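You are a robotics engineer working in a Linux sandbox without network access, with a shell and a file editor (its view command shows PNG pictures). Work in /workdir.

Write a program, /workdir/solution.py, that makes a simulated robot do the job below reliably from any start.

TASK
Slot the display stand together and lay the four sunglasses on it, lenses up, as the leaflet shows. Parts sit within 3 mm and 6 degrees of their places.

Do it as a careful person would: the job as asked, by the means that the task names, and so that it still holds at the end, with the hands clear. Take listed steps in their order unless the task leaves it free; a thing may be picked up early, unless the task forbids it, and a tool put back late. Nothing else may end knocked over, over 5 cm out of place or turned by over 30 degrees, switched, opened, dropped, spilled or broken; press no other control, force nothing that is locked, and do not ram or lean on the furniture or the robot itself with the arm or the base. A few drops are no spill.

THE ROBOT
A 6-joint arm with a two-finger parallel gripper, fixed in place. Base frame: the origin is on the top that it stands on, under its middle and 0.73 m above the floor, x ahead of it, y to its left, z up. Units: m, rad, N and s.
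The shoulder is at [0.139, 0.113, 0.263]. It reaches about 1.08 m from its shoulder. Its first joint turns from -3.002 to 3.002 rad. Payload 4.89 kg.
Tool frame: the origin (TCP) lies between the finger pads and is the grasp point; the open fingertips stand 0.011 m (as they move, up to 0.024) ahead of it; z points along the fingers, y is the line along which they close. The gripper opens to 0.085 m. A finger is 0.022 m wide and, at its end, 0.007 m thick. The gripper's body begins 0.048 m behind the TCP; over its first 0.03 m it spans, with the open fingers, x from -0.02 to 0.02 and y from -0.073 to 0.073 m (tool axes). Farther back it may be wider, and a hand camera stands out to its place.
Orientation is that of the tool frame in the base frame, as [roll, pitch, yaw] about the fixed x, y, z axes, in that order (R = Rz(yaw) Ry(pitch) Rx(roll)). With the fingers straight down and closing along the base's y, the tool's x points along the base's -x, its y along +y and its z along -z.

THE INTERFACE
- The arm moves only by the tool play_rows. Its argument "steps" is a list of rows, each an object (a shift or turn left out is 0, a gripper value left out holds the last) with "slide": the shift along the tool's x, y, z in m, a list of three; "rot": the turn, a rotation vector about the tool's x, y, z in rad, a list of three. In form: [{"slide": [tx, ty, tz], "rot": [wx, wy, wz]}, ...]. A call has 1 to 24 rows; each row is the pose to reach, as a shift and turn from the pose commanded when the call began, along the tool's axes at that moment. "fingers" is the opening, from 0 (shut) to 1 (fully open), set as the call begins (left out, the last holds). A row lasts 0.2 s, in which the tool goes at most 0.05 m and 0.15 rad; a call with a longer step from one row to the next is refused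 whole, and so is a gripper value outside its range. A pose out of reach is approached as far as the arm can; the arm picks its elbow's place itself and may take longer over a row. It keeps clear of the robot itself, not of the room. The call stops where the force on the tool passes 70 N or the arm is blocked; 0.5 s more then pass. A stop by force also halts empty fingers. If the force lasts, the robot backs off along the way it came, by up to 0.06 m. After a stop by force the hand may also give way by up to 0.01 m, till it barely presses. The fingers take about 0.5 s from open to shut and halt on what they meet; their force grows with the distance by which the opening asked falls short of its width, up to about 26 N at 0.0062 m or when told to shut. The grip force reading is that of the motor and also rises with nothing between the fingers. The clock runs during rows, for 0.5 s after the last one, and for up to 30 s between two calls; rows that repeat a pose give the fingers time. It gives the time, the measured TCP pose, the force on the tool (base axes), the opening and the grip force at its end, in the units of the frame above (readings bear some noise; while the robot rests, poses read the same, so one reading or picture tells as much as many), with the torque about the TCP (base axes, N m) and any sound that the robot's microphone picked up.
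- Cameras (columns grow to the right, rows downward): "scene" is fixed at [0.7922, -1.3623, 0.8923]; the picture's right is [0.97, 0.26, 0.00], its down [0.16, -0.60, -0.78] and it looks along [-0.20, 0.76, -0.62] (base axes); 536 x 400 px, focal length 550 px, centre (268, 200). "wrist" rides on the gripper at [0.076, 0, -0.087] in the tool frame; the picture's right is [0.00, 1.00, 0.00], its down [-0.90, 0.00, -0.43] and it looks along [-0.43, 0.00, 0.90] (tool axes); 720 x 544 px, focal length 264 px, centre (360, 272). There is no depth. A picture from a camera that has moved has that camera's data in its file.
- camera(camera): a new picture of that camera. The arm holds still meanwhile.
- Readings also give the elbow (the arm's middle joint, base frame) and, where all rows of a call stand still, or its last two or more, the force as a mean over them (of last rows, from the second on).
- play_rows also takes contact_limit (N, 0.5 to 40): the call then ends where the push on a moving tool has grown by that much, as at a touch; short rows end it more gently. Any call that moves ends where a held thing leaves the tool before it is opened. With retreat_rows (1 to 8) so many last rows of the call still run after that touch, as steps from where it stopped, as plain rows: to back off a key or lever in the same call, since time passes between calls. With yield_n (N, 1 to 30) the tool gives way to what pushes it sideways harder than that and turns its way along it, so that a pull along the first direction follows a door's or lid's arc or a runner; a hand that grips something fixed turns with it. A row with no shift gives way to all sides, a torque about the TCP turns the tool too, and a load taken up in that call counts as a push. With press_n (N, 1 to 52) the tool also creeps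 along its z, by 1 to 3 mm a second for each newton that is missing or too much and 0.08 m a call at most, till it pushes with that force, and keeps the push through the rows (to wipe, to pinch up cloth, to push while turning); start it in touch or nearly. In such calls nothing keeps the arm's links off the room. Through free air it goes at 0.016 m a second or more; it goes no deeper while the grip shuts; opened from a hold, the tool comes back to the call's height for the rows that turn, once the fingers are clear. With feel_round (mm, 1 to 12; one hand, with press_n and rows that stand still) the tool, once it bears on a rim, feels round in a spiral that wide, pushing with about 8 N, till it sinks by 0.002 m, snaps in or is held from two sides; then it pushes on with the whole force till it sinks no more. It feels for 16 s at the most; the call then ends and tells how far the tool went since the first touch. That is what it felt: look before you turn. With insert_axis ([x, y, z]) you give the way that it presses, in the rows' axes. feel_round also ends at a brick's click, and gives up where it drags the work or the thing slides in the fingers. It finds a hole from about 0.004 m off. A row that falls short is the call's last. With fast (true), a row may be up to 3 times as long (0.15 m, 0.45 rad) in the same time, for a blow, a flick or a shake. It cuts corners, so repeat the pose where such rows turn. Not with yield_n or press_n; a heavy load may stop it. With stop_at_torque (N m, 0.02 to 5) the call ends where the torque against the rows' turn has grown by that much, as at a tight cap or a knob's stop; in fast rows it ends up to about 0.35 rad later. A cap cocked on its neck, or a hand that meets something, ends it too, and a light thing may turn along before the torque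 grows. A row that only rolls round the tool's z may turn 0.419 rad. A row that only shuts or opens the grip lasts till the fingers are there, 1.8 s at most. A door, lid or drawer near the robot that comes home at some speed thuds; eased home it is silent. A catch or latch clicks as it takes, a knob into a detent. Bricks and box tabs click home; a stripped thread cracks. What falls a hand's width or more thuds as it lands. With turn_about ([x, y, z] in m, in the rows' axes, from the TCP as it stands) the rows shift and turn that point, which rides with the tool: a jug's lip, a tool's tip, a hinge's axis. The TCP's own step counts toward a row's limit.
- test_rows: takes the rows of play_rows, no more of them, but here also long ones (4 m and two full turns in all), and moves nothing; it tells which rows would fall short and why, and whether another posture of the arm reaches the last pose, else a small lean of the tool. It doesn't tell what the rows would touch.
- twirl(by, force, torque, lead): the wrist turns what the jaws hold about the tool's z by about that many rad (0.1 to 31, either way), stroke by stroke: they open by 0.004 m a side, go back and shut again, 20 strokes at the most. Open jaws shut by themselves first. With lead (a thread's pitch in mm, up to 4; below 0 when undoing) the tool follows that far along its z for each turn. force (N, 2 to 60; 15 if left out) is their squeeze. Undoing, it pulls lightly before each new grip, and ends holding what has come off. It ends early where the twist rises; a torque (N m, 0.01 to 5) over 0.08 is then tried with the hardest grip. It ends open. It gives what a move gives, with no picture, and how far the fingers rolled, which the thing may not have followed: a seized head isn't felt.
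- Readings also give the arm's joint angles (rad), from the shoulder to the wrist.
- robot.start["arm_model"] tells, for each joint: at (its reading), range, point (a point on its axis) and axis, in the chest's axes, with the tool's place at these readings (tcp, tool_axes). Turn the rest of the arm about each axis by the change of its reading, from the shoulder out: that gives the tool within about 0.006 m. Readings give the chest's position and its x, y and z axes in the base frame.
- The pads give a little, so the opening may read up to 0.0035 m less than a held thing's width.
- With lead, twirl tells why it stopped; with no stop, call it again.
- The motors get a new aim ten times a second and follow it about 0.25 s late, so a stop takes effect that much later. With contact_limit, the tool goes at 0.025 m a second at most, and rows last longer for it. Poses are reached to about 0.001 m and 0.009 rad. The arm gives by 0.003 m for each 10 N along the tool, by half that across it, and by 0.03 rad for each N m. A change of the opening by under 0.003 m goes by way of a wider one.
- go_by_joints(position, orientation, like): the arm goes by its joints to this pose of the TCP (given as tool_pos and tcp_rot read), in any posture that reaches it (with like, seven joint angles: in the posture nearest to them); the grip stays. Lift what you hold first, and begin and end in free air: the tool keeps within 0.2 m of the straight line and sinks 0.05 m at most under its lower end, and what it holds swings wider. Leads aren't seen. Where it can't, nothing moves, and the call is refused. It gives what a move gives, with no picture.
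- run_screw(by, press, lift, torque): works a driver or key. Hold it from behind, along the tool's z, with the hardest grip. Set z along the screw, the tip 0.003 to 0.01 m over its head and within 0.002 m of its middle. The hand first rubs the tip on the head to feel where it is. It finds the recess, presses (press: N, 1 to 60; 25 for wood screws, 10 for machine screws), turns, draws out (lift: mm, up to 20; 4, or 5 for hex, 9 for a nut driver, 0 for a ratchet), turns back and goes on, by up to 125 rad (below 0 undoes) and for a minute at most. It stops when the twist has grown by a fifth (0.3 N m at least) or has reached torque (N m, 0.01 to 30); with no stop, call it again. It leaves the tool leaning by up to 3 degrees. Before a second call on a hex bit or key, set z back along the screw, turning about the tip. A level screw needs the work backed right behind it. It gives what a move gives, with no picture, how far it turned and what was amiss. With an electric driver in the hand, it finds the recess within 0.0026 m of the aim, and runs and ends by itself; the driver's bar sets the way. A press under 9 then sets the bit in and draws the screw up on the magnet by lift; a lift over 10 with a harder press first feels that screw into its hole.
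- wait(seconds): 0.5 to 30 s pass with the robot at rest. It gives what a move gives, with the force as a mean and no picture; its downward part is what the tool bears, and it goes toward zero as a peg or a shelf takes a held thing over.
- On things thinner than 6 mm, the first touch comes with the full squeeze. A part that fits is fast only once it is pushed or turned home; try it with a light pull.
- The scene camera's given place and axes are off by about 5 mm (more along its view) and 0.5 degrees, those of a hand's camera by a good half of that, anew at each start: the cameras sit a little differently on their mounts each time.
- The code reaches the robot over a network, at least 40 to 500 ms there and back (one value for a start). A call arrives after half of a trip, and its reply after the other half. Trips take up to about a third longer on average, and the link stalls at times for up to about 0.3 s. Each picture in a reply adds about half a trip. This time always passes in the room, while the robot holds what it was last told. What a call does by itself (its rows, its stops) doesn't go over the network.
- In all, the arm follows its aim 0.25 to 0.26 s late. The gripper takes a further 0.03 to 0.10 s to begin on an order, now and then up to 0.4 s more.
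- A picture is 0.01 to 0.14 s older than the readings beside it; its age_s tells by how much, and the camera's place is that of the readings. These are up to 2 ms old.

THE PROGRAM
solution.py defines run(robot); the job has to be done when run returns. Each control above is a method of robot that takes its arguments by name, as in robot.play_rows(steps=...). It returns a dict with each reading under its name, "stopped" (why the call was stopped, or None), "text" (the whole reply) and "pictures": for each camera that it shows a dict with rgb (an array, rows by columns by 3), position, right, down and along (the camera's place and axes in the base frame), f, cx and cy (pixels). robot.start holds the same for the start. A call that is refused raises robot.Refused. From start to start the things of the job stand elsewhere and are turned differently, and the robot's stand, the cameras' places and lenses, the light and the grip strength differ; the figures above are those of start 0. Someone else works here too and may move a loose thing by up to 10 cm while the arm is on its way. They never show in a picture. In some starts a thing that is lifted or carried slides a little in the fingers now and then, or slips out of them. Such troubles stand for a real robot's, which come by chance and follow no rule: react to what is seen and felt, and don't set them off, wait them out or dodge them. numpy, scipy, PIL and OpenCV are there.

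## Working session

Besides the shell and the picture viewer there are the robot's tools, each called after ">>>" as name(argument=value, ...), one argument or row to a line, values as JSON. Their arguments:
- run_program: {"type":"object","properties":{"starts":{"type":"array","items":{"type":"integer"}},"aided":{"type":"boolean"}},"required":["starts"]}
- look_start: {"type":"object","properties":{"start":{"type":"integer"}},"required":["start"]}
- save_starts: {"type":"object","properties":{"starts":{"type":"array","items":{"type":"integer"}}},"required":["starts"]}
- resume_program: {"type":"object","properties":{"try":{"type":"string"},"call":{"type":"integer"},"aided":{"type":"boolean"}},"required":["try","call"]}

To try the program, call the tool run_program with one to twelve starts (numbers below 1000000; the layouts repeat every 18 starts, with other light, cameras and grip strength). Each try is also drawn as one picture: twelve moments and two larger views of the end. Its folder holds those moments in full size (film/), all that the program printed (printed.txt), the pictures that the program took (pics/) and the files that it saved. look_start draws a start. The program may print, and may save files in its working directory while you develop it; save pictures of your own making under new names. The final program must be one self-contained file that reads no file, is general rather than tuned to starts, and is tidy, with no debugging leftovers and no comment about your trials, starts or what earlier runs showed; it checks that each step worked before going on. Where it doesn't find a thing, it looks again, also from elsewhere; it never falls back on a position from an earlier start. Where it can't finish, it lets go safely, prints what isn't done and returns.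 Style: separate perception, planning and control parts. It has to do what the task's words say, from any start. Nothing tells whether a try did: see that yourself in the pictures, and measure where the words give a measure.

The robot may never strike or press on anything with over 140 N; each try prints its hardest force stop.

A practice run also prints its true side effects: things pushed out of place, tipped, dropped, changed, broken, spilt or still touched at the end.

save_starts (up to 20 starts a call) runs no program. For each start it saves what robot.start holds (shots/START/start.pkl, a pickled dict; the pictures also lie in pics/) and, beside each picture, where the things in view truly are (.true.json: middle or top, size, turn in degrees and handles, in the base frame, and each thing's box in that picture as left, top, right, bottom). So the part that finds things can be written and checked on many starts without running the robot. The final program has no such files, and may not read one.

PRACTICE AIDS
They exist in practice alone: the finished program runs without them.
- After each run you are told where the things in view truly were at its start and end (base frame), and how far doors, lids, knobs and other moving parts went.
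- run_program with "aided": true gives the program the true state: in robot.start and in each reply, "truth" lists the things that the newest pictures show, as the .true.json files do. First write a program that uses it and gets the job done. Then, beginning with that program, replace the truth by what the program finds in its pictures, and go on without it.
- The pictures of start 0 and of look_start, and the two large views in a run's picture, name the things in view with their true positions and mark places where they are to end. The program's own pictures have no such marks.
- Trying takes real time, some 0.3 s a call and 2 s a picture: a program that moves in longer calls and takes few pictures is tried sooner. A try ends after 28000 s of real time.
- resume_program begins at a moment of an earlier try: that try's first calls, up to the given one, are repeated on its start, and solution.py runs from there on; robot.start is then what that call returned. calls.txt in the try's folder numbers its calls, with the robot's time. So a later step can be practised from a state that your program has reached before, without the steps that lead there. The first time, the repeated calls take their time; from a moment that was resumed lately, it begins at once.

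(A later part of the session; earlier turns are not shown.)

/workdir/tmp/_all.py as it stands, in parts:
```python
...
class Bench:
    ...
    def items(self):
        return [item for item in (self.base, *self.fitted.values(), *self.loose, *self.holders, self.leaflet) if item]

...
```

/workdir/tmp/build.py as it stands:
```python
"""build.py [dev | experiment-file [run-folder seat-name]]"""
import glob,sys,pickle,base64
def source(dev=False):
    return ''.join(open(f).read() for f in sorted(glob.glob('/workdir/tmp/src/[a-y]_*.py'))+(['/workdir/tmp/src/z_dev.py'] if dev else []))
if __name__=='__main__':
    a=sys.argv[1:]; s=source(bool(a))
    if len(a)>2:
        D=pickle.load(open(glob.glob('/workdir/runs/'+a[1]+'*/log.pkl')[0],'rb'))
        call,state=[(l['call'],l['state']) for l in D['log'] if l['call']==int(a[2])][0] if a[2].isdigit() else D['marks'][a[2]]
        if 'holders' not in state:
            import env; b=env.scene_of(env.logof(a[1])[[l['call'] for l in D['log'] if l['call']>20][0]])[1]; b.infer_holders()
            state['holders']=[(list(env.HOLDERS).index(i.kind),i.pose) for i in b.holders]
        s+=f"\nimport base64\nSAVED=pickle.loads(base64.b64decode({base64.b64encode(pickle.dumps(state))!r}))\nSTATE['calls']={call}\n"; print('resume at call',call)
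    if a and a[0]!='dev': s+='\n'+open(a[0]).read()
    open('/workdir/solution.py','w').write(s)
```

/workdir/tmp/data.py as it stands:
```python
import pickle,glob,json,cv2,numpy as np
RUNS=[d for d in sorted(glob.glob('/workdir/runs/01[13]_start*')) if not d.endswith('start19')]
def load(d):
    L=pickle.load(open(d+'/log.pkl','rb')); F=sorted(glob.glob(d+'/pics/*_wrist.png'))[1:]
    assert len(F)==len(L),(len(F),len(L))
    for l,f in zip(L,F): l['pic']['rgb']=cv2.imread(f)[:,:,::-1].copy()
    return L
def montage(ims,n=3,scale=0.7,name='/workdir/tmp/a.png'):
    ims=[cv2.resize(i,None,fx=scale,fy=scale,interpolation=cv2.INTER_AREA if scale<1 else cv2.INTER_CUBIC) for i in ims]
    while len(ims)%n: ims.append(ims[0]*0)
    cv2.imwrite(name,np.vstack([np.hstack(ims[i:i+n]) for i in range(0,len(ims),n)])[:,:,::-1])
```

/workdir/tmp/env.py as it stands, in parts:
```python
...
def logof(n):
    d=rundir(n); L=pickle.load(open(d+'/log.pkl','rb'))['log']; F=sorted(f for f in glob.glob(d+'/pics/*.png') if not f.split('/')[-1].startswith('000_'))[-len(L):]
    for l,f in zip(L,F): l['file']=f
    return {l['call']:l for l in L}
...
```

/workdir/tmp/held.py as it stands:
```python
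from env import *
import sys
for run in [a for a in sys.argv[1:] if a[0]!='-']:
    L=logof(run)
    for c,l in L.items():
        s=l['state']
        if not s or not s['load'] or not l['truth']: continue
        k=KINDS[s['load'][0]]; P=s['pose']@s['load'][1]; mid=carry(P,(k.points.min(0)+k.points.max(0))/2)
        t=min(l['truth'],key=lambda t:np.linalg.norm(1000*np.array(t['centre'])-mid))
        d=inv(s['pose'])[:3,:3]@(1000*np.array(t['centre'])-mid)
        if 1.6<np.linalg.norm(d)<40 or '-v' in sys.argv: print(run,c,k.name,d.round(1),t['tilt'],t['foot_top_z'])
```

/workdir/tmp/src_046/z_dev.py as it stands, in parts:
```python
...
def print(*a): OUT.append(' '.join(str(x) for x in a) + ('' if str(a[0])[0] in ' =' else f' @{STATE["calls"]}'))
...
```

View /workdir/tmp/a.png

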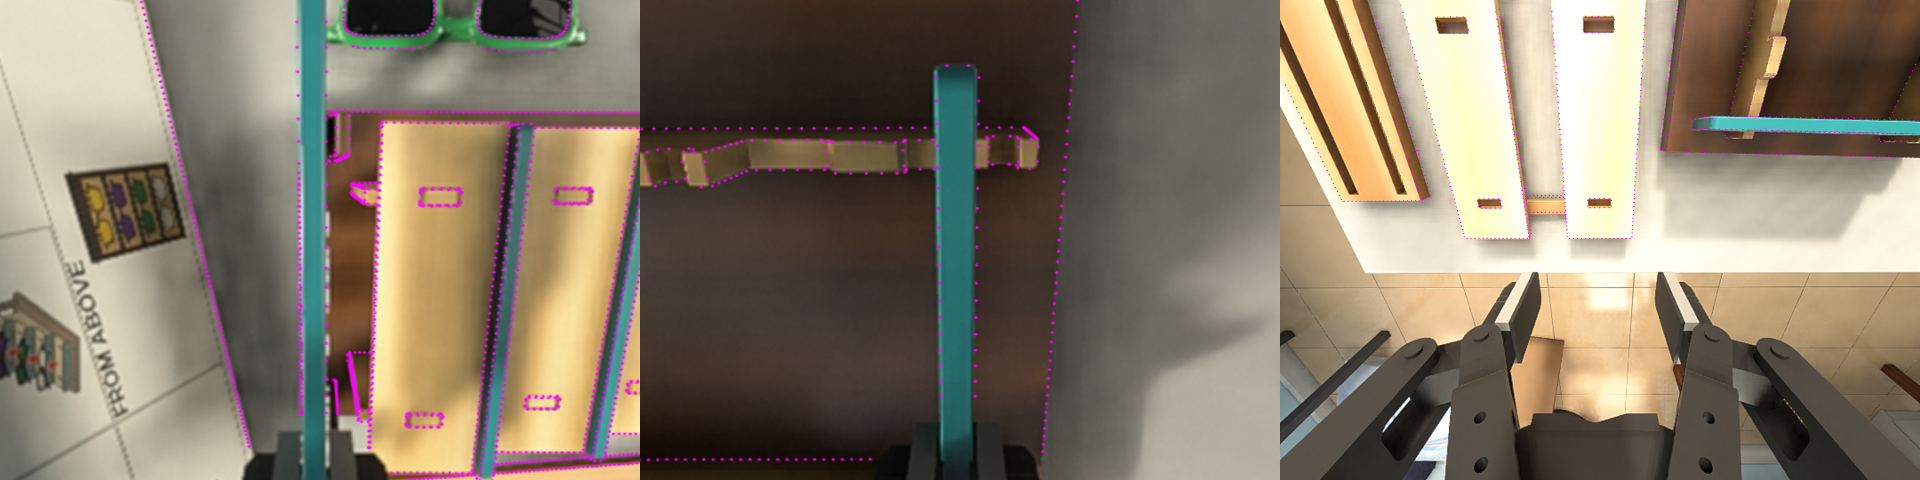

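```bash
cd /workdir/tmp; python3 held.py 046_start68 046_start67 -v | grep "rail\|sign" | head -40; grep -A110 "== rail of step 1" ../runs/046_start68/trace.txt | grep -v refine | cut -c1-200; python3 - <<'E'
from env import *
for r,cs in (('046_start68',(87,101,115,129)),('046_start67',(346,359,373))):
    L=logof(r)
    for c in cs:
        l=L[c]; s=l['state']; P=s['pose']@s['load'][1]; n=s['load'][0]
        t=min([t for t in l['truth'] if n in t['name']],key=lambda t:np.linalg.norm(1000*np.array(t['centre'])-P[:3,3]))
        print(c,P[:3,3],100*P[:3,0],{k:v for k,v in t.items() if k not in('box','name')})
E
```

```text
046_start68 87 rail [ 0.4 -0.2  0.3] 2 [0.05, 0.083]
046_start68 94 rail [-0.3  1.  -8.7] 0 [0.294, 0.323]
046_start68 96 rail [-0.1  0.6 -8.3] 0 [0.295, 0.323]
046_start68 98 rail [-1.1  1.  -8.1] 0 [0.295, 0.323]
046_start68 101 rail [-0.1  0.9 -8.7] 1 [0.059, 0.091]
046_start68 108 rail [ 0.   0.4 -8.4] 0 [0.294, 0.323]
046_start68 110 rail [-0.3  1.2 -8.4] 0 [0.296, 0.324]
046_start68 112 rail [-0.9  0.6 -8.8] 0 [0.294, 0.323]
046_start68 115 rail [-0.7  0.9 -8.1] 2 [0.059, 0.092]
046_start68 122 rail [-0.2  1.1 -5.8] 0 [0.293, 0.322]
046_start68 124 rail [-0.1  1.  -6.8] 0 [0.293, 0.322]
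046_start68 126 rail [ 0.2  0.6 -6.7] 0 [0.294, 0.322]
046_start68 129 rail [ 0.3  1.2 -6.2] 2 [0.058, 0.09]
046_start68 175 rail [ 0.  -0.6  0.3] 2 [0.073, 0.106]
046_start68 200 rail [ 0.7 -0.3 -0.7] 1 [0.097, 0.128]
046_start68 223 rail [0.4 0.1 0.3] 2 [0.117, 0.151]
046_start68 417 sign [-0.2 -0.4 -0.2] 1 [0.162, 0.265]
046_start67 86 rail [-0.1  0.1 -0. ] 2 [0.05, 0.083]
046_start67 108 rail [0.6 0.1 0.1] 2 [0.073, 0.106]
046_start67 133 rail [0.7 0.2 0.3] 2 [0.095, 0.128]
046_start67 164 rail [ 0.2 -0.2  0.1] 2 [0.117, 0.149]
046_start67 346 sign [-0.7  0.5 -0.1] 1 [0.162, 0.266]
046_start67 352 sign [ -1.5   0.  -13.1] 7 [0.227, 0.35]
046_start67 354 sign [ -1.5   0.4 -13.1] 7 [0.227, 0.351]
046_start67 356 sign [ -2.   -0.3 -13.1] 7 [0.227, 0.35]
046_start67 359 sign [ -2.2   0.3 -13.3] 2 [0.174, 0.28]
046_start67 366 sign [ -1.8  -0.5 -13.6] 7 [0.227, 0.35]
046_start67 368 sign [ -1.8   0.3 -13.2] 7 [0.227, 0.35]
046_start67 370 sign [ -2.    0.3 -13.3] 7 [0.227, 0.35]
046_start67 373 sign [ -1.8  -0.4 -13.2] 1 [0.175, 0.279]
046_start67 379 sign [ -1.    0.3 -12.8] 7 [0.227, 0.349]
046_start67 381 sign [ -1.1  -0.4 -13.2] 7 [0.227, 0.349]
046_start67 383 sign [ -1.6  -0.1 -13.4] 7 [0.228, 0.35]
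046_start67 386 sign [ -1.2  -0.  -12.8] 1 [0.175, 0.28]
046_start67 393 sign [ -1.6  -0.3 -12.9] 7 [0.227, 0.35]
046_start67 395 sign [ -2.1   0.2 -13.4] 7 [0.227, 0.349]
046_start67 397 sign [ -2.   -0.4 -13.1] 7 [0.228, 0.351]
046_start67 400 sign [ -1.9  -0.3 -12.6] 1 [0.175, 0.28]
046_start67 407 sign [ -1.2   0.3 -12.7] 7 [0.227, 0.35]
046_start67 409 sign [ -1.7   0.1 -13.5] 7 [0.226, 0.349]
== rail of step 1 call 76 clock 197.8 cpu 69
    search 1.00,1.00*0.99/96 0.84,0.83*0.99/94 0.94,0.91*0.88/107 0.87,0.80*0.93/102 0.74,0.72*0.99/94 [ 0.1 -0.1 -0.  10.7  0.  -2.5]
    length 1.00,1.00*0.99/96 [ 0.1 -0.1 -0.  10.7 -0.  -2.6]
    grasp True 6 [ 0.  0. 20.] [   0.    0. -100.] cost 0.0 room 1.9 at [ 532.5 -724.6   17.5] tilt 0.01
    fingers 0 5.9 [ 0.8 -1.2  0.1]
    length 0.84,0.83*0.92/38 [ 0.2 -0.2 -0.   0.4  0.  -1.4]
    search 1.00,0.99*0.90/52 0.96,0.91*0.89/45 0.78,0.72*0.88/38 [ 0.6 -0.5  4.2  1.   0.  -1.5]
    peck 90 0 [ 12.6  -9.7   8.2  -4.6 -31.    1.4] [-1.   0.7 -0.8]
rail of step 1: the rail does not meet the stand where it should @90
    length 1.00,1.00*0.90/51 [ 0.  -0.1 -0.   0.4  0.   1.4]
    search 0.98,0.98*0.89/58 0.97,0.92*0.87/57 0.90,0.87*0.88/50 [ 0.2 -0.1  0.1  0.4  0.1  0.1]
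    peck 104 0 [ 12.5  -9.4   8.    0.2 -26.    1.6] [-0.3  0.1  0.3]
rail of step 1: the rail does not meet the stand where it should @104
    length 1.00,1.00*0.90/51 [-0.4 -0.  -0.   0.   0.1  0.1]
    search 0.98,0.98*0.89/51 0.98,0.94*0.90/52 0.94,0.94*0.89/57 [-0.1 -0.  -6.2  0.  -0.   1.1]
    peck 118 0 [ 12.4  -9.9   7.7   0.1 -28.9  -2.4] [-0.6 -0.9  0.6]
rail of step 1: the rail does not meet the stand where it should @118
    anyway ['0.70,0.69*0.97/422', '0.70,0.69*0.96/418', '0.70,0.69*0.96/436'] [ 432.7 -854.3   90.2]
    search 0.90,0.89*1.00/695 0.88,0.88*1.00/692 0.88,0.88*1.00/692 0.88,0.88*1.00/692 0.88,0.87*1.00/692 [  -44.2  -206.5    -0.      0.      0.  -3071.5]
    length 0.95,0.94*0.91/51 [ 0.4  0.   0.  -0.   0.   0.9]
    search 0.93,0.92*0.89/59 0.94,0.89*0.91/54 0.73,0.73*0.86/60 [ 0.7 -0.   1.6  0.   0.1 -0.7]
    peck 132 1 [ 12.1  -9.8   9.2   2.2 -25.9   2.6] [ 0.1 -0.4  0.1]
    length 0.91,0.91*0.92/49 [-0.1  0.   0.  -0.1 -0.1  3.2]
    search 0.93,0.93*0.92/49 0.80,0.77*0.88/47 0.66,0.66*0.86/55 [-0.1  0.   0.  -0.1 -0.1  3.2]
    hold [ 0.1 -0.6  1.5  1.3  2.1  4.1]
    peck 135 1 [  0.3  -0.2   6.1   2.4 -27.9  -0.6] [-0.2 -0.2 -0.2]
    peck 137 1 [  0.1  -0.3   5.9   0.3 -27.9  -7.6] [0.7 0.7 0.9]
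    peck 139 1 [  0.1   0.2   6.1   0.4 -29.9   3.4] [ 0.  -0.8  0.2]
    peck 141 1 [ -0.6   0.1   6.    0.4 -28.9   2.4] [-0.1  0.6  0.7]
    peck 143 1 [ -0.6   0.1   6.   -4.8 -26.9   1.3] [-0.8 -0.4  0.3]
    peck 145 1 [  0.2   0.6   5.8  -4.7 -29.    9.3] [0.4 0.6 0.2]
    peck 147 1 [ -0.3  -0.6   5.7  -4.7 -31.    8.3] [-0.3 -0.3  0.8]
    peck 149 1 [  0.7  -0.2   6.2  -6.9 -27.9  -7.7] [0.  0.2 0.2]
    peck 151 1 [ -0.3   0.1   7.4  -6.8 -28.    3.3] [-0.3 -0.1 -0.5]
    peck 153 1 [ -0.5   0.8   5.9  -6.7 -29.   11.3] [-1.4  0.1  1. ]
    peck 155 1 [  1.4   0.1   7.1  -7.  -30.9  -9.7] [-0.9  0.3  0. ]
    peck 157 1 [  1.1  -1.    5.8  -4.9 -37.9  -3.7] [0.1 0.2 0.2]
    peck 159 1 [ -0.2  -0.7   3.1  -4.5 -38.   12.3] [ 1.3 -0.6  0.1]
    peck 160 1 [-0.1 -0.4  0.9 -2.9 -9.9  3.4] [0.2 0.1 0.2]
    fingers 16 16.2 [ 0.7 -0.3 -0.3]
    search 0.98,0.92*0.97/175 0.98,0.92*0.97/175 [ -1.2  -0.7  -7.9  11.2 -16.9  13.7]
  placed rail of step 1 True [-0.2  0.4 -0.   4.1  0.   7.3]
== rail of step 2 call 164 clock 423.7 cpu 91
    search 0.94,0.93*0.93/100 0.88,0.87*0.99/96 0.90,0.89*0.93/100 0.81,0.76*0.93/102 0.71,0.69*0.99/92 [-4.7  0.3 -0.   9.6 -0.2  0.9]
    length 0.95,0.95*0.99/96 [ 0.3  0.3 -0.   9.3 -0.   0.5]
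    grasp True 6 [ 0.  0. 20.] [   0.    0. -100.] cost 0.0 room 1.9 at [ 360.8 -721.5   17.5] tilt 0.01
    fingers 0 6.2 [ 0.1  0.1 -0.1]
    length 0.73,0.73*0.89/48 [ 0.1 -0.3  0.   0.6 -0.   0.2]
    search 1.00,1.00*0.90/55 0.98,0.92*0.87/53 0.92,0.86*0.89/53 [ 0.5 -0.6  3.5  1.1 -0.  -0.7]
87 [ 520.24 -430.43   66.27] [  1.92 -99.93   3.1 ] {'centre': [0.52, -0.43, 0.066], 'size': [0.156, 0.006, 0.028], 'yaw': 91.0, 'tilt': 2, 'foot_top_z': [0.05, 0.083]}
101 [ 520.09 -429.15   66.27] [  2.37 -99.94   2.6 ] {'centre': [0.521, -0.429, 0.075], 'size': [0.156, 0.006, 0.028], 'yaw': 91.0, 'tilt': 1, 'foot_top_z': [0.059, 0.091]}
115 [ 520.08 -429.55   66.88] [  2.63 -99.92   3.  ] {'centre': [0.521, -0.43, 0.075], 'size': [0.156, 0.006, 0.028], 'yaw': 91.0, 'tilt': 2, 'foot_top_z': [0.059, 0.092]}
129 [ 520.84 -429.5    67.8 ] [  2.42 -99.93   2.79] {'centre': [0.522, -0.429, 0.074], 'size': [0.156, 0.006, 0.028], 'yaw': 91.0, 'tilt': 2, 'foot_top_z': [0.058, 0.09]}
346 [ 276.59 -424.29  213.98] [ -6.43 -99.77   2.28] {'centre': [0.277, -0.425, 0.214], 'size': [0.19, 0.004, 0.1], 'yaw': 86.0, 'tilt': 1, 'foot_top_z': [0.162, 0.266]}
359 [ 275.96 -424.57  213.98] [ -6.59 -99.74   2.78] {'centre': [0.276, -0.428, 0.227], 'size': [0.19, 0.004, 0.1], 'yaw': 86.0, 'tilt': 2, 'foot_top_z': [0.174, 0.28]}
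373 [ 276.72 -423.94  214.08] [ -6.73 -99.74   2.38] {'centre': [0.276, -0.427, 0.227], 'size': [0.19, 0.004, 0.1], 'yaw': 86.0, 'tilt': 1, 'foot_top_z': [0.175, 0.279]}
```

```bash
cd /workdir; wc -l tmp/src/*.py; ls runs | tail -20
```

```text
   322 tmp/src/a_geometry.py
   390 tmp/src/b_perception.py
   319 tmp/src/c_bench.py
   412 tmp/src/d_planning.py
   510 tmp/src/e_control.py
    30 tmp/src/f_job.py
   113 tmp/src/z_dev.py
  2096 total
037_start56
038_start56
039_start59
040_start49
041_start44
042_start49
043_start44
044_start49
044_start58
045_start49
046_start62
046_start63
046_start64
046_start65
046_start66
046_start67
046_start68
046_start69
046_start70
046_start71
```

```bash
cd /workdir; cat tmp/src/a_geometry.py
```

```text
"""Slots the display stand together and lays the four sunglasses on it.

Lengths are millimetres, angles radians, and a pose is a 4x4 matrix. The stand's own frame has its origin on the
table under the middle of the base, x towards the lowest step, y across the steps and z up.
"""
import copy
import functools
import itertools

import cv2
import numpy as np
from scipy.interpolate import CubicSpline
from scipy.spatial.transform import Rotation

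inv = np.linalg.inv


# ======================================================================================================================
# Geometry
# ======================================================================================================================

def frame(x=0.0, y=0.0, z=0.0, roll=0.0, pitch=0.0, yaw=0.0):
    pose = np.eye(4)
    pose[:3, :3] = Rotation.from_euler('xyz', [roll, pitch, yaw]).as_matrix()
    pose[:3, 3] = x, y, z
    return pose


def motion(twist):
    """The pose given by a shift and a rotation vector, or one for each row of them."""
    twist = np.asarray(twist, float)
    pose = np.tile(np.eye(4), (*twist.shape[:-1], 1, 1))
    pose[..., :3, :3] = Rotation.from_rotvec(twist[..., 3:]).as_matrix()
    pose[..., :3, 3] = twist[..., :3]
    return pose


def twist_of(pose):
    return np.r_[pose[:3, 3], Rotation.from_matrix(pose[:3, :3]).as_rotvec()]


def carry(pose, points):
    return points @ pose[:3, :3].T + pose[:3, 3]


def heading(pose):
    return np.arctan2(pose[1, 0], pose[0, 0])


def raised(pose, height):
    return frame(z=height) @ pose


def wrapped(angle, about=0.0):
    return (angle - about + np.pi) % (2 * np.pi) - np.pi + about


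def distance(a, b):
    return np.linalg.norm(a[:3, 3] - b[:3, 3])


def box(x, y, z):
    """A box as its lowest and highest corner. A single number stands for a span of that size about zero."""
    return np.array([sorted(s) if np.ndim(s) else (-s / 2, s / 2) for s in (x, y, z)], float).T


def span(middle, size):
    return middle - size / 2, middle + size / 2


def pairs(x, y):
    """The four points that are mirror images of one another."""
    return list(itertools.product((x, -x), (y, -y)))


def corners(block):
    return np.array(list(itertools.product(*block.T)))


def ticks(low, high, spacing, margin):
    margin = min(margin, 0.4 * (high - low))
    return np.linspace(low + margin, high - margin, max(2, int((high - low - 2 * margin) / spacing) + 1))


class Solid:
    """Disjoint blocks with disjoint pockets cut into them."""

    def __init__(self, blocks, pockets=()):
        self.blocks = np.array(blocks)
        self.boxes = np.array([*blocks, *pockets])
        self.signs = np.r_[np.ones(len(blocks)), -np.ones(len(pockets))]
        self.bounds = np.array([self.blocks[:, 0].min(0), self.blocks[:, 1].max(0)])

    def contains(self, points):
        points = points[:, None]
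        return ((points > self.boxes[:, 0]) & (points < self.boxes[:, 1])).all(2) @ self.signs > 0

    def thickness_between(self, eye, points):
        """How much material lies on the straight way from the eye to each point."""
        rays = points - eye
        bounds = (self.boxes - eye)[None] / np.where(abs(rays) < 1e-9, 1e-9, rays)[:, None, None]
        enter, leave = bounds.min(2).max(2).clip(0, 1), bounds.max(2).min(2).clip(0, 1)
        return (leave - enter).clip(0) @ self.signs * np.linalg.norm(rays, axis=1)

    def gaps(self, points):
        """The distance of each point from the blocks, negative inside."""
        points = points[..., None, :]
        outside = np.maximum(self.blocks[:, 0] - points, points - self.blocks[:, 1])
        return (np.linalg.norm(outside.clip(0), axis=-1) + outside.max(-1).clip(None, 0)).min(-1)

    def gap_to(self, points):
        return self.gaps(points).min()

    def edge_points(self, spacing=3.0):
        """Points on the edges as rows of (place, direction, normal of one face, normal of the other)."""
        rows, unit = [], np.eye(3)
        quadrants = list(itertools.product((-1, 1), repeat=2))
        for block, axis, (i, j) in itertools.product(self.boxes, range(3), itertools.product((0, 1), repeat=2)):
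            a, b = (axis + 1) % 3, (axis + 2) % 3
            places = (ticks(*block[:, axis], spacing, 1.5)[:, None] * unit[axis]
                      + block[i, a] * unit[a] + block[j, b] * unit[b])
            filled = np.array([self.contains(places + 0.01 * (s * unit[a] + t * unit[b])) for s, t in quadrants]).T
            for place, around in zip(places, filled):
                if around.sum() == 1:
                    s, t = quadrants[around.argmax()]
                    rows.append((place, unit[axis], -s * unit[a], -t * unit[b]))
        return np.array(rows)

    def face_points(self, spacing=8.0, margin=2.5):
        """Points on the faces as rows of (place, normal)."""
        rows = []
        for block, axis, side in itertools.product(self.blocks, range(3), (0, 1)):
            normal = np.eye(3)[axis] * (2 * side - 1)
            axes = [[block[side, k]] if k == axis else ticks(*block[:, k], spacing, margin) for k in range(3)]
            places = np.array(list(itertools.product(*axes)))
            bare = self.contains(places - 0.01 * normal) & ~self.contains(places + 0.01 * normal)
            rows += [(place, normal) for place in places[bare]]
        return np.array(rows)

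    def surface(self):
        return np.vstack([self.edge_points(5.0)[:, 0], self.face_points()[:, 0]])


class Shape:
    """What a thing looks like: its bodies as (solid, place) pairs, its edges, and patches of known colour."""

    def __init__(self, bodies, edges, patches):
        self.bodies, self.edges, self.patches = bodies, edges, patches

    @classmethod
    def plain(cls, solid, colour):
        return cls([(solid, np.eye(4))], solid.edge_points(), {colour: solid.face_points()})

    @classmethod
    def join(cls, shapes):
        colours = {colour for shape in shapes for colour in shape.patches}
        return cls([body for shape in shapes for body in shape.bodies], np.vstack([shape.edges for shape in shapes]),
                   {c: np.vstack([shape.patches[c] for shape in shapes if c in shape.patches]) for c in colours})

    def bodies_at(self, pose):
        return [(solid, pose @ place) for solid, place in self.bodies]

    def at(self, pose):
        def moved(rows):
            rows = rows @ pose[:3, :3].T
            rows[:, 0] += pose[:3, 3]
            return rows

        return Shape(self.bodies_at(pose), moved(self.edges),
                     {colour: moved(rows) for colour, rows in self.patches.items()})


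# ======================================================================================================================
# The kit
# ======================================================================================================================

STEPS = range(4)
STEP_DEPTH, STEP_RISE, LOWEST_STEP = 63.0, 22.0, 38.0
BASE_TOP, POCKET_FLOOR = 18.0, 4.0
CHEEK_X, CHEEK_Y, POST_X, POST_Y = 10.0, 50.0, -133.1, 72.0
NOTCH_X, TAB_X = 120.5, 91.4
GLASSES_AT_REST = frame(z=13, pitch=-0.075)


def step_top(step):
    return LOWEST_STEP + STEP_RISE * step


def base_shape():
    depth = POCKET_FLOOR, BASE_TOP
    grooves = [box(span(CHEEK_X, 257.5), span(side * CHEEK_Y, 6.8), depth) for side in (-1, 1)]
    holes = [box(span(POST_X, 14.8), span(side * POST_Y, 14.8), depth) for side in (-1, 1)]
    return Shape.plain(Solid([box(296, 180, (0, BASE_TOP))], grooves + holes), 'walnut')


def cheek_shape():
    blocks, notches = [], []
    for step in STEPS:
        back, top = STEP_DEPTH * step, step_top(step) - 57
        blocks.append(box((127.9 - back, -128 if step == 3 else 127.9 - back - STEP_DEPTH), 6, (-53, top)))
        blocks.append(box(span(TAB_X - back, 16), 6, (top, top + 5.5)))
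        notches.append(box(span(NOTCH_X - back, 6.8), 6, (top - 7, top)))
    return Shape.plain(Solid(blocks, notches), 'birch')


def sign_shape():
    """The sign, as long as its rounded corners make it look from above."""
    solid = Solid([box(188.4, 4, 100)], [box(span(side * POST_Y, 14.8), 4, (-50, -41)) for side in (-1, 1)])
    faces = solid.face_points()
    beside_mirror = (abs(faces[:, 0, 0]) > 66) | (faces[:, 0, 2] > 46)
    return Shape([(solid, np.eye(4))], solid.edge_points(), {'teal': faces[beside_mirror]})


def glasses_shape(colour):
    """Folded sunglasses at rest on the plane z = 0, lenses up: x along the frame, y from the brow to the nose."""
    lens = np.array([(11, -5), (11.5, 3.2), (15.4, 11.3), (24.8, 15.3), (38.6, 15.6), (51.8, 11.9), (56.8, 0.9),
                     (56.5, -7.5), (52.3, -11.2), (42, -12.6), (28, -12.5), (15.6, -11.3)])
    rim = np.array([(7, -6.1), (8.9, 3.9), (13.7, 13.2), (24.4, 17.5), (38.9, 17.8), (53.2, 13.7), (59.4, 1.5),
                    (60.5, -8.9), (54.2, -16.3), (42.3, -18.3), (27.7, -18.3), (13.4, -16.2)])

    def both_sides(outline, at):
        x, y = CubicSpline(np.arange(13), np.vstack([outline, outline[:1]]), bc_type='periodic')(at).T
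        return np.vstack([np.c_[side * x, y, 7.9 - 2.5 * (x / 50) ** 2] for side in (-1, 1)])

    def facing_up(*columns):
        return np.stack([*columns, np.tile((0.0, 0.0, 1.0), (len(columns[0]), 1))], 1)

    around, brow = np.arange(0, 12, 0.25), np.arange(8.25, 11, 0.25)
    places, ahead = (np.vstack([both_sides(lens, around + d), both_sides(rim, brow + d)]) for d in (0, 0.01))
    tangents = (ahead - places) / np.linalg.norm(ahead - places, axis=1, keepdims=True)
    band = both_sides((lens + rim) / 2, np.r_[around[::3], brow]) + (0, 0, 1)
    glass = both_sides(0.7 * lens + 0.3 * lens.mean(0), around[::4])
    solid = Solid([box(137, (-18, -6), (-11, 4)), box(118, (-6, 17.5), (-9, 4))])
    shape = Shape([(solid, np.eye(4))], facing_up(places, tangents, facing_up(places)[:, 1]),
                  {colour: facing_up(band), 'black': facing_up(glass)})
    return shape.at(GLASSES_AT_REST)


def rail_shape():
    notches = [box(span(side * CHEEK_Y, 6.8), 6, (-14, -7)) for side in (-1, 1)]
    return Shape.plain(Solid([box(156, 6, 28)], notches), 'teal')


def board_shape():
    slots = [box(span(side * CHEEK_Y, 7), 17, 6) for side in (-1, 1)]
    return Shape.plain(Solid([box(156, 50, 6)], slots), 'birch')


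def post_shape():
    return Shape.plain(Solid([box(13.6, 13.6, 145)], [box(4.8, 13.6, (54.5, 72.5))]), 'walnut')


HALF_TURNS = {'x': frame(roll=np.pi), 'y': frame(pitch=np.pi), 'z': frame(yaw=np.pi)}


class Kind:
    """A sort of thing.

    A part waits with its origin at rest_height, is held across a width along the y axis of the grip frame, and sinks
    by joint_depth when it is slotted in. It is the same after half a turn about each axis named in symmetry.
    """

    def __init__(self, name, shape, rest_height=0.0, grip=None, width=0.0, joint_depth=0.0, symmetry='',
                 in_holder=False):
        self.name, self.shape, self.rest_height = name, shape, rest_height
        self.grip, self.width, self.joint_depth, self.in_holder = grip, width, joint_depth, in_holder
        self.turns = [np.eye(4)] + [HALF_TURNS[axis] for axis in symmetry]
        self.points = np.vstack([carry(place, solid.surface()) for solid, place in shape.bodies])
        self.middle, self.size = self.points.mean(0), np.ptp(self.points, axis=0)


BASE = Kind('base', base_shape())
CHEEK = Kind('cheek', cheek_shape(), 57, frame(-26, 0, 32), 6, 14, in_holder=True)
RAIL = Kind('rail', rail_shape(), 18, frame(z=20.5), 6, 14, 'z', in_holder=True)
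BOARD = Kind('board', board_shape(), 15, frame(76, 0, 15.5), 50, 16, 'zxy')
POST = Kind('post', post_shape(), 74.5, frame(z=62, yaw=-np.pi / 2), 14, 14, 'z', in_holder=True)
SIGN = Kind('sign', sign_shape(), 54, frame(z=42), 4, 27, 'z', in_holder=True)
GLASSES = [Kind(f'{colour} sunglasses', glasses_shape(colour), 0, frame(33, -0.3, 20.5), 35, 10)
           for colour in ('white', 'green', 'purple', 'yellow')]


def holder(*blocks):
    return Kind('holder', Shape.plain(Solid(blocks), 'beech'))


# The things in which the parts come, each with the places of its parts.
HOLDERS = {
    holder(box(340, 60, (0, 12))): {RAIL: pairs(86, 18)},
    holder(*(box(340, span(y, 28), (0, 12)) for y in (-40, 40)),
           *(box(span(x, 12), 52, (0, 6)) for x in (-148, 148))): {BOARD: pairs(93, 40)},
    holder(box((-150, 191), (-46, 52), (0, 16))):
        {CHEEK: [(0, -33.5), (0, 2.5)], SIGN: [(18, 38.7)], POST: [(172.7, -28), (172.7, 28)]},
}
LEAFLET = Kind('leaflet', Shape.plain(Solid([box((-1, 0), 420, (0, 297))]), 'paper').at(frame(pitch=-np.pi / 6)))
TABLE_RIM = Shape.plain(Solid([box((-80, 0), 500, (-0.1, 0))]), 'grey')
TABLE_RIM.edges = TABLE_RIM.edges[TABLE_RIM.edges[:, 0, 0] == 0]


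class Seat:
    """Where a part belongs in the stand's frame, and the seats of the two parts that it is slotted onto."""

    def __init__(self, name, kind, place, supports=()):
        self.name, self.kind, self.place, self.supports = name, kind, place, supports


def leaflet_seats():
    """All seats, in the order of the leaflet."""
    def across(x, step, height):
        return frame(CHEEK_X + x - STEP_DEPTH * step, 0, step_top(step) + height, yaw=-np.pi / 2)

    sides = ('first', 1), ('second', -1)
    cheeks = [Seat(f'{name} cheek', CHEEK, frame(CHEEK_X, side * CHEEK_Y, 57)) for name, side in sides]
    rails = [Seat(f'rail of step {step + 1}', RAIL, across(NOTCH_X, step, 0), cheeks) for step in STEPS]
    boards = [Seat(f'board of step {step + 1}', BOARD, across(TAB_X, step, 3), cheeks) for step in STEPS]
    posts = [Seat(f'{name} post', POST, frame(POST_X, side * POST_Y, 76.5)) for name, side in sides]
    sign = Seat('sign', SIGN, frame(POST_X, 0, 172, yaw=-np.pi / 2), posts)
    glasses = [Seat(kind.name, kind, across(TAB_X, step, 6)) for step, kind in enumerate(GLASSES)]
    return [*cheeks, *rails, *boards, *posts, sign, *glasses]


SEATS = leaflet_seats()
KINDS = list(dict.fromkeys(seat.kind for seat in SEATS))
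```

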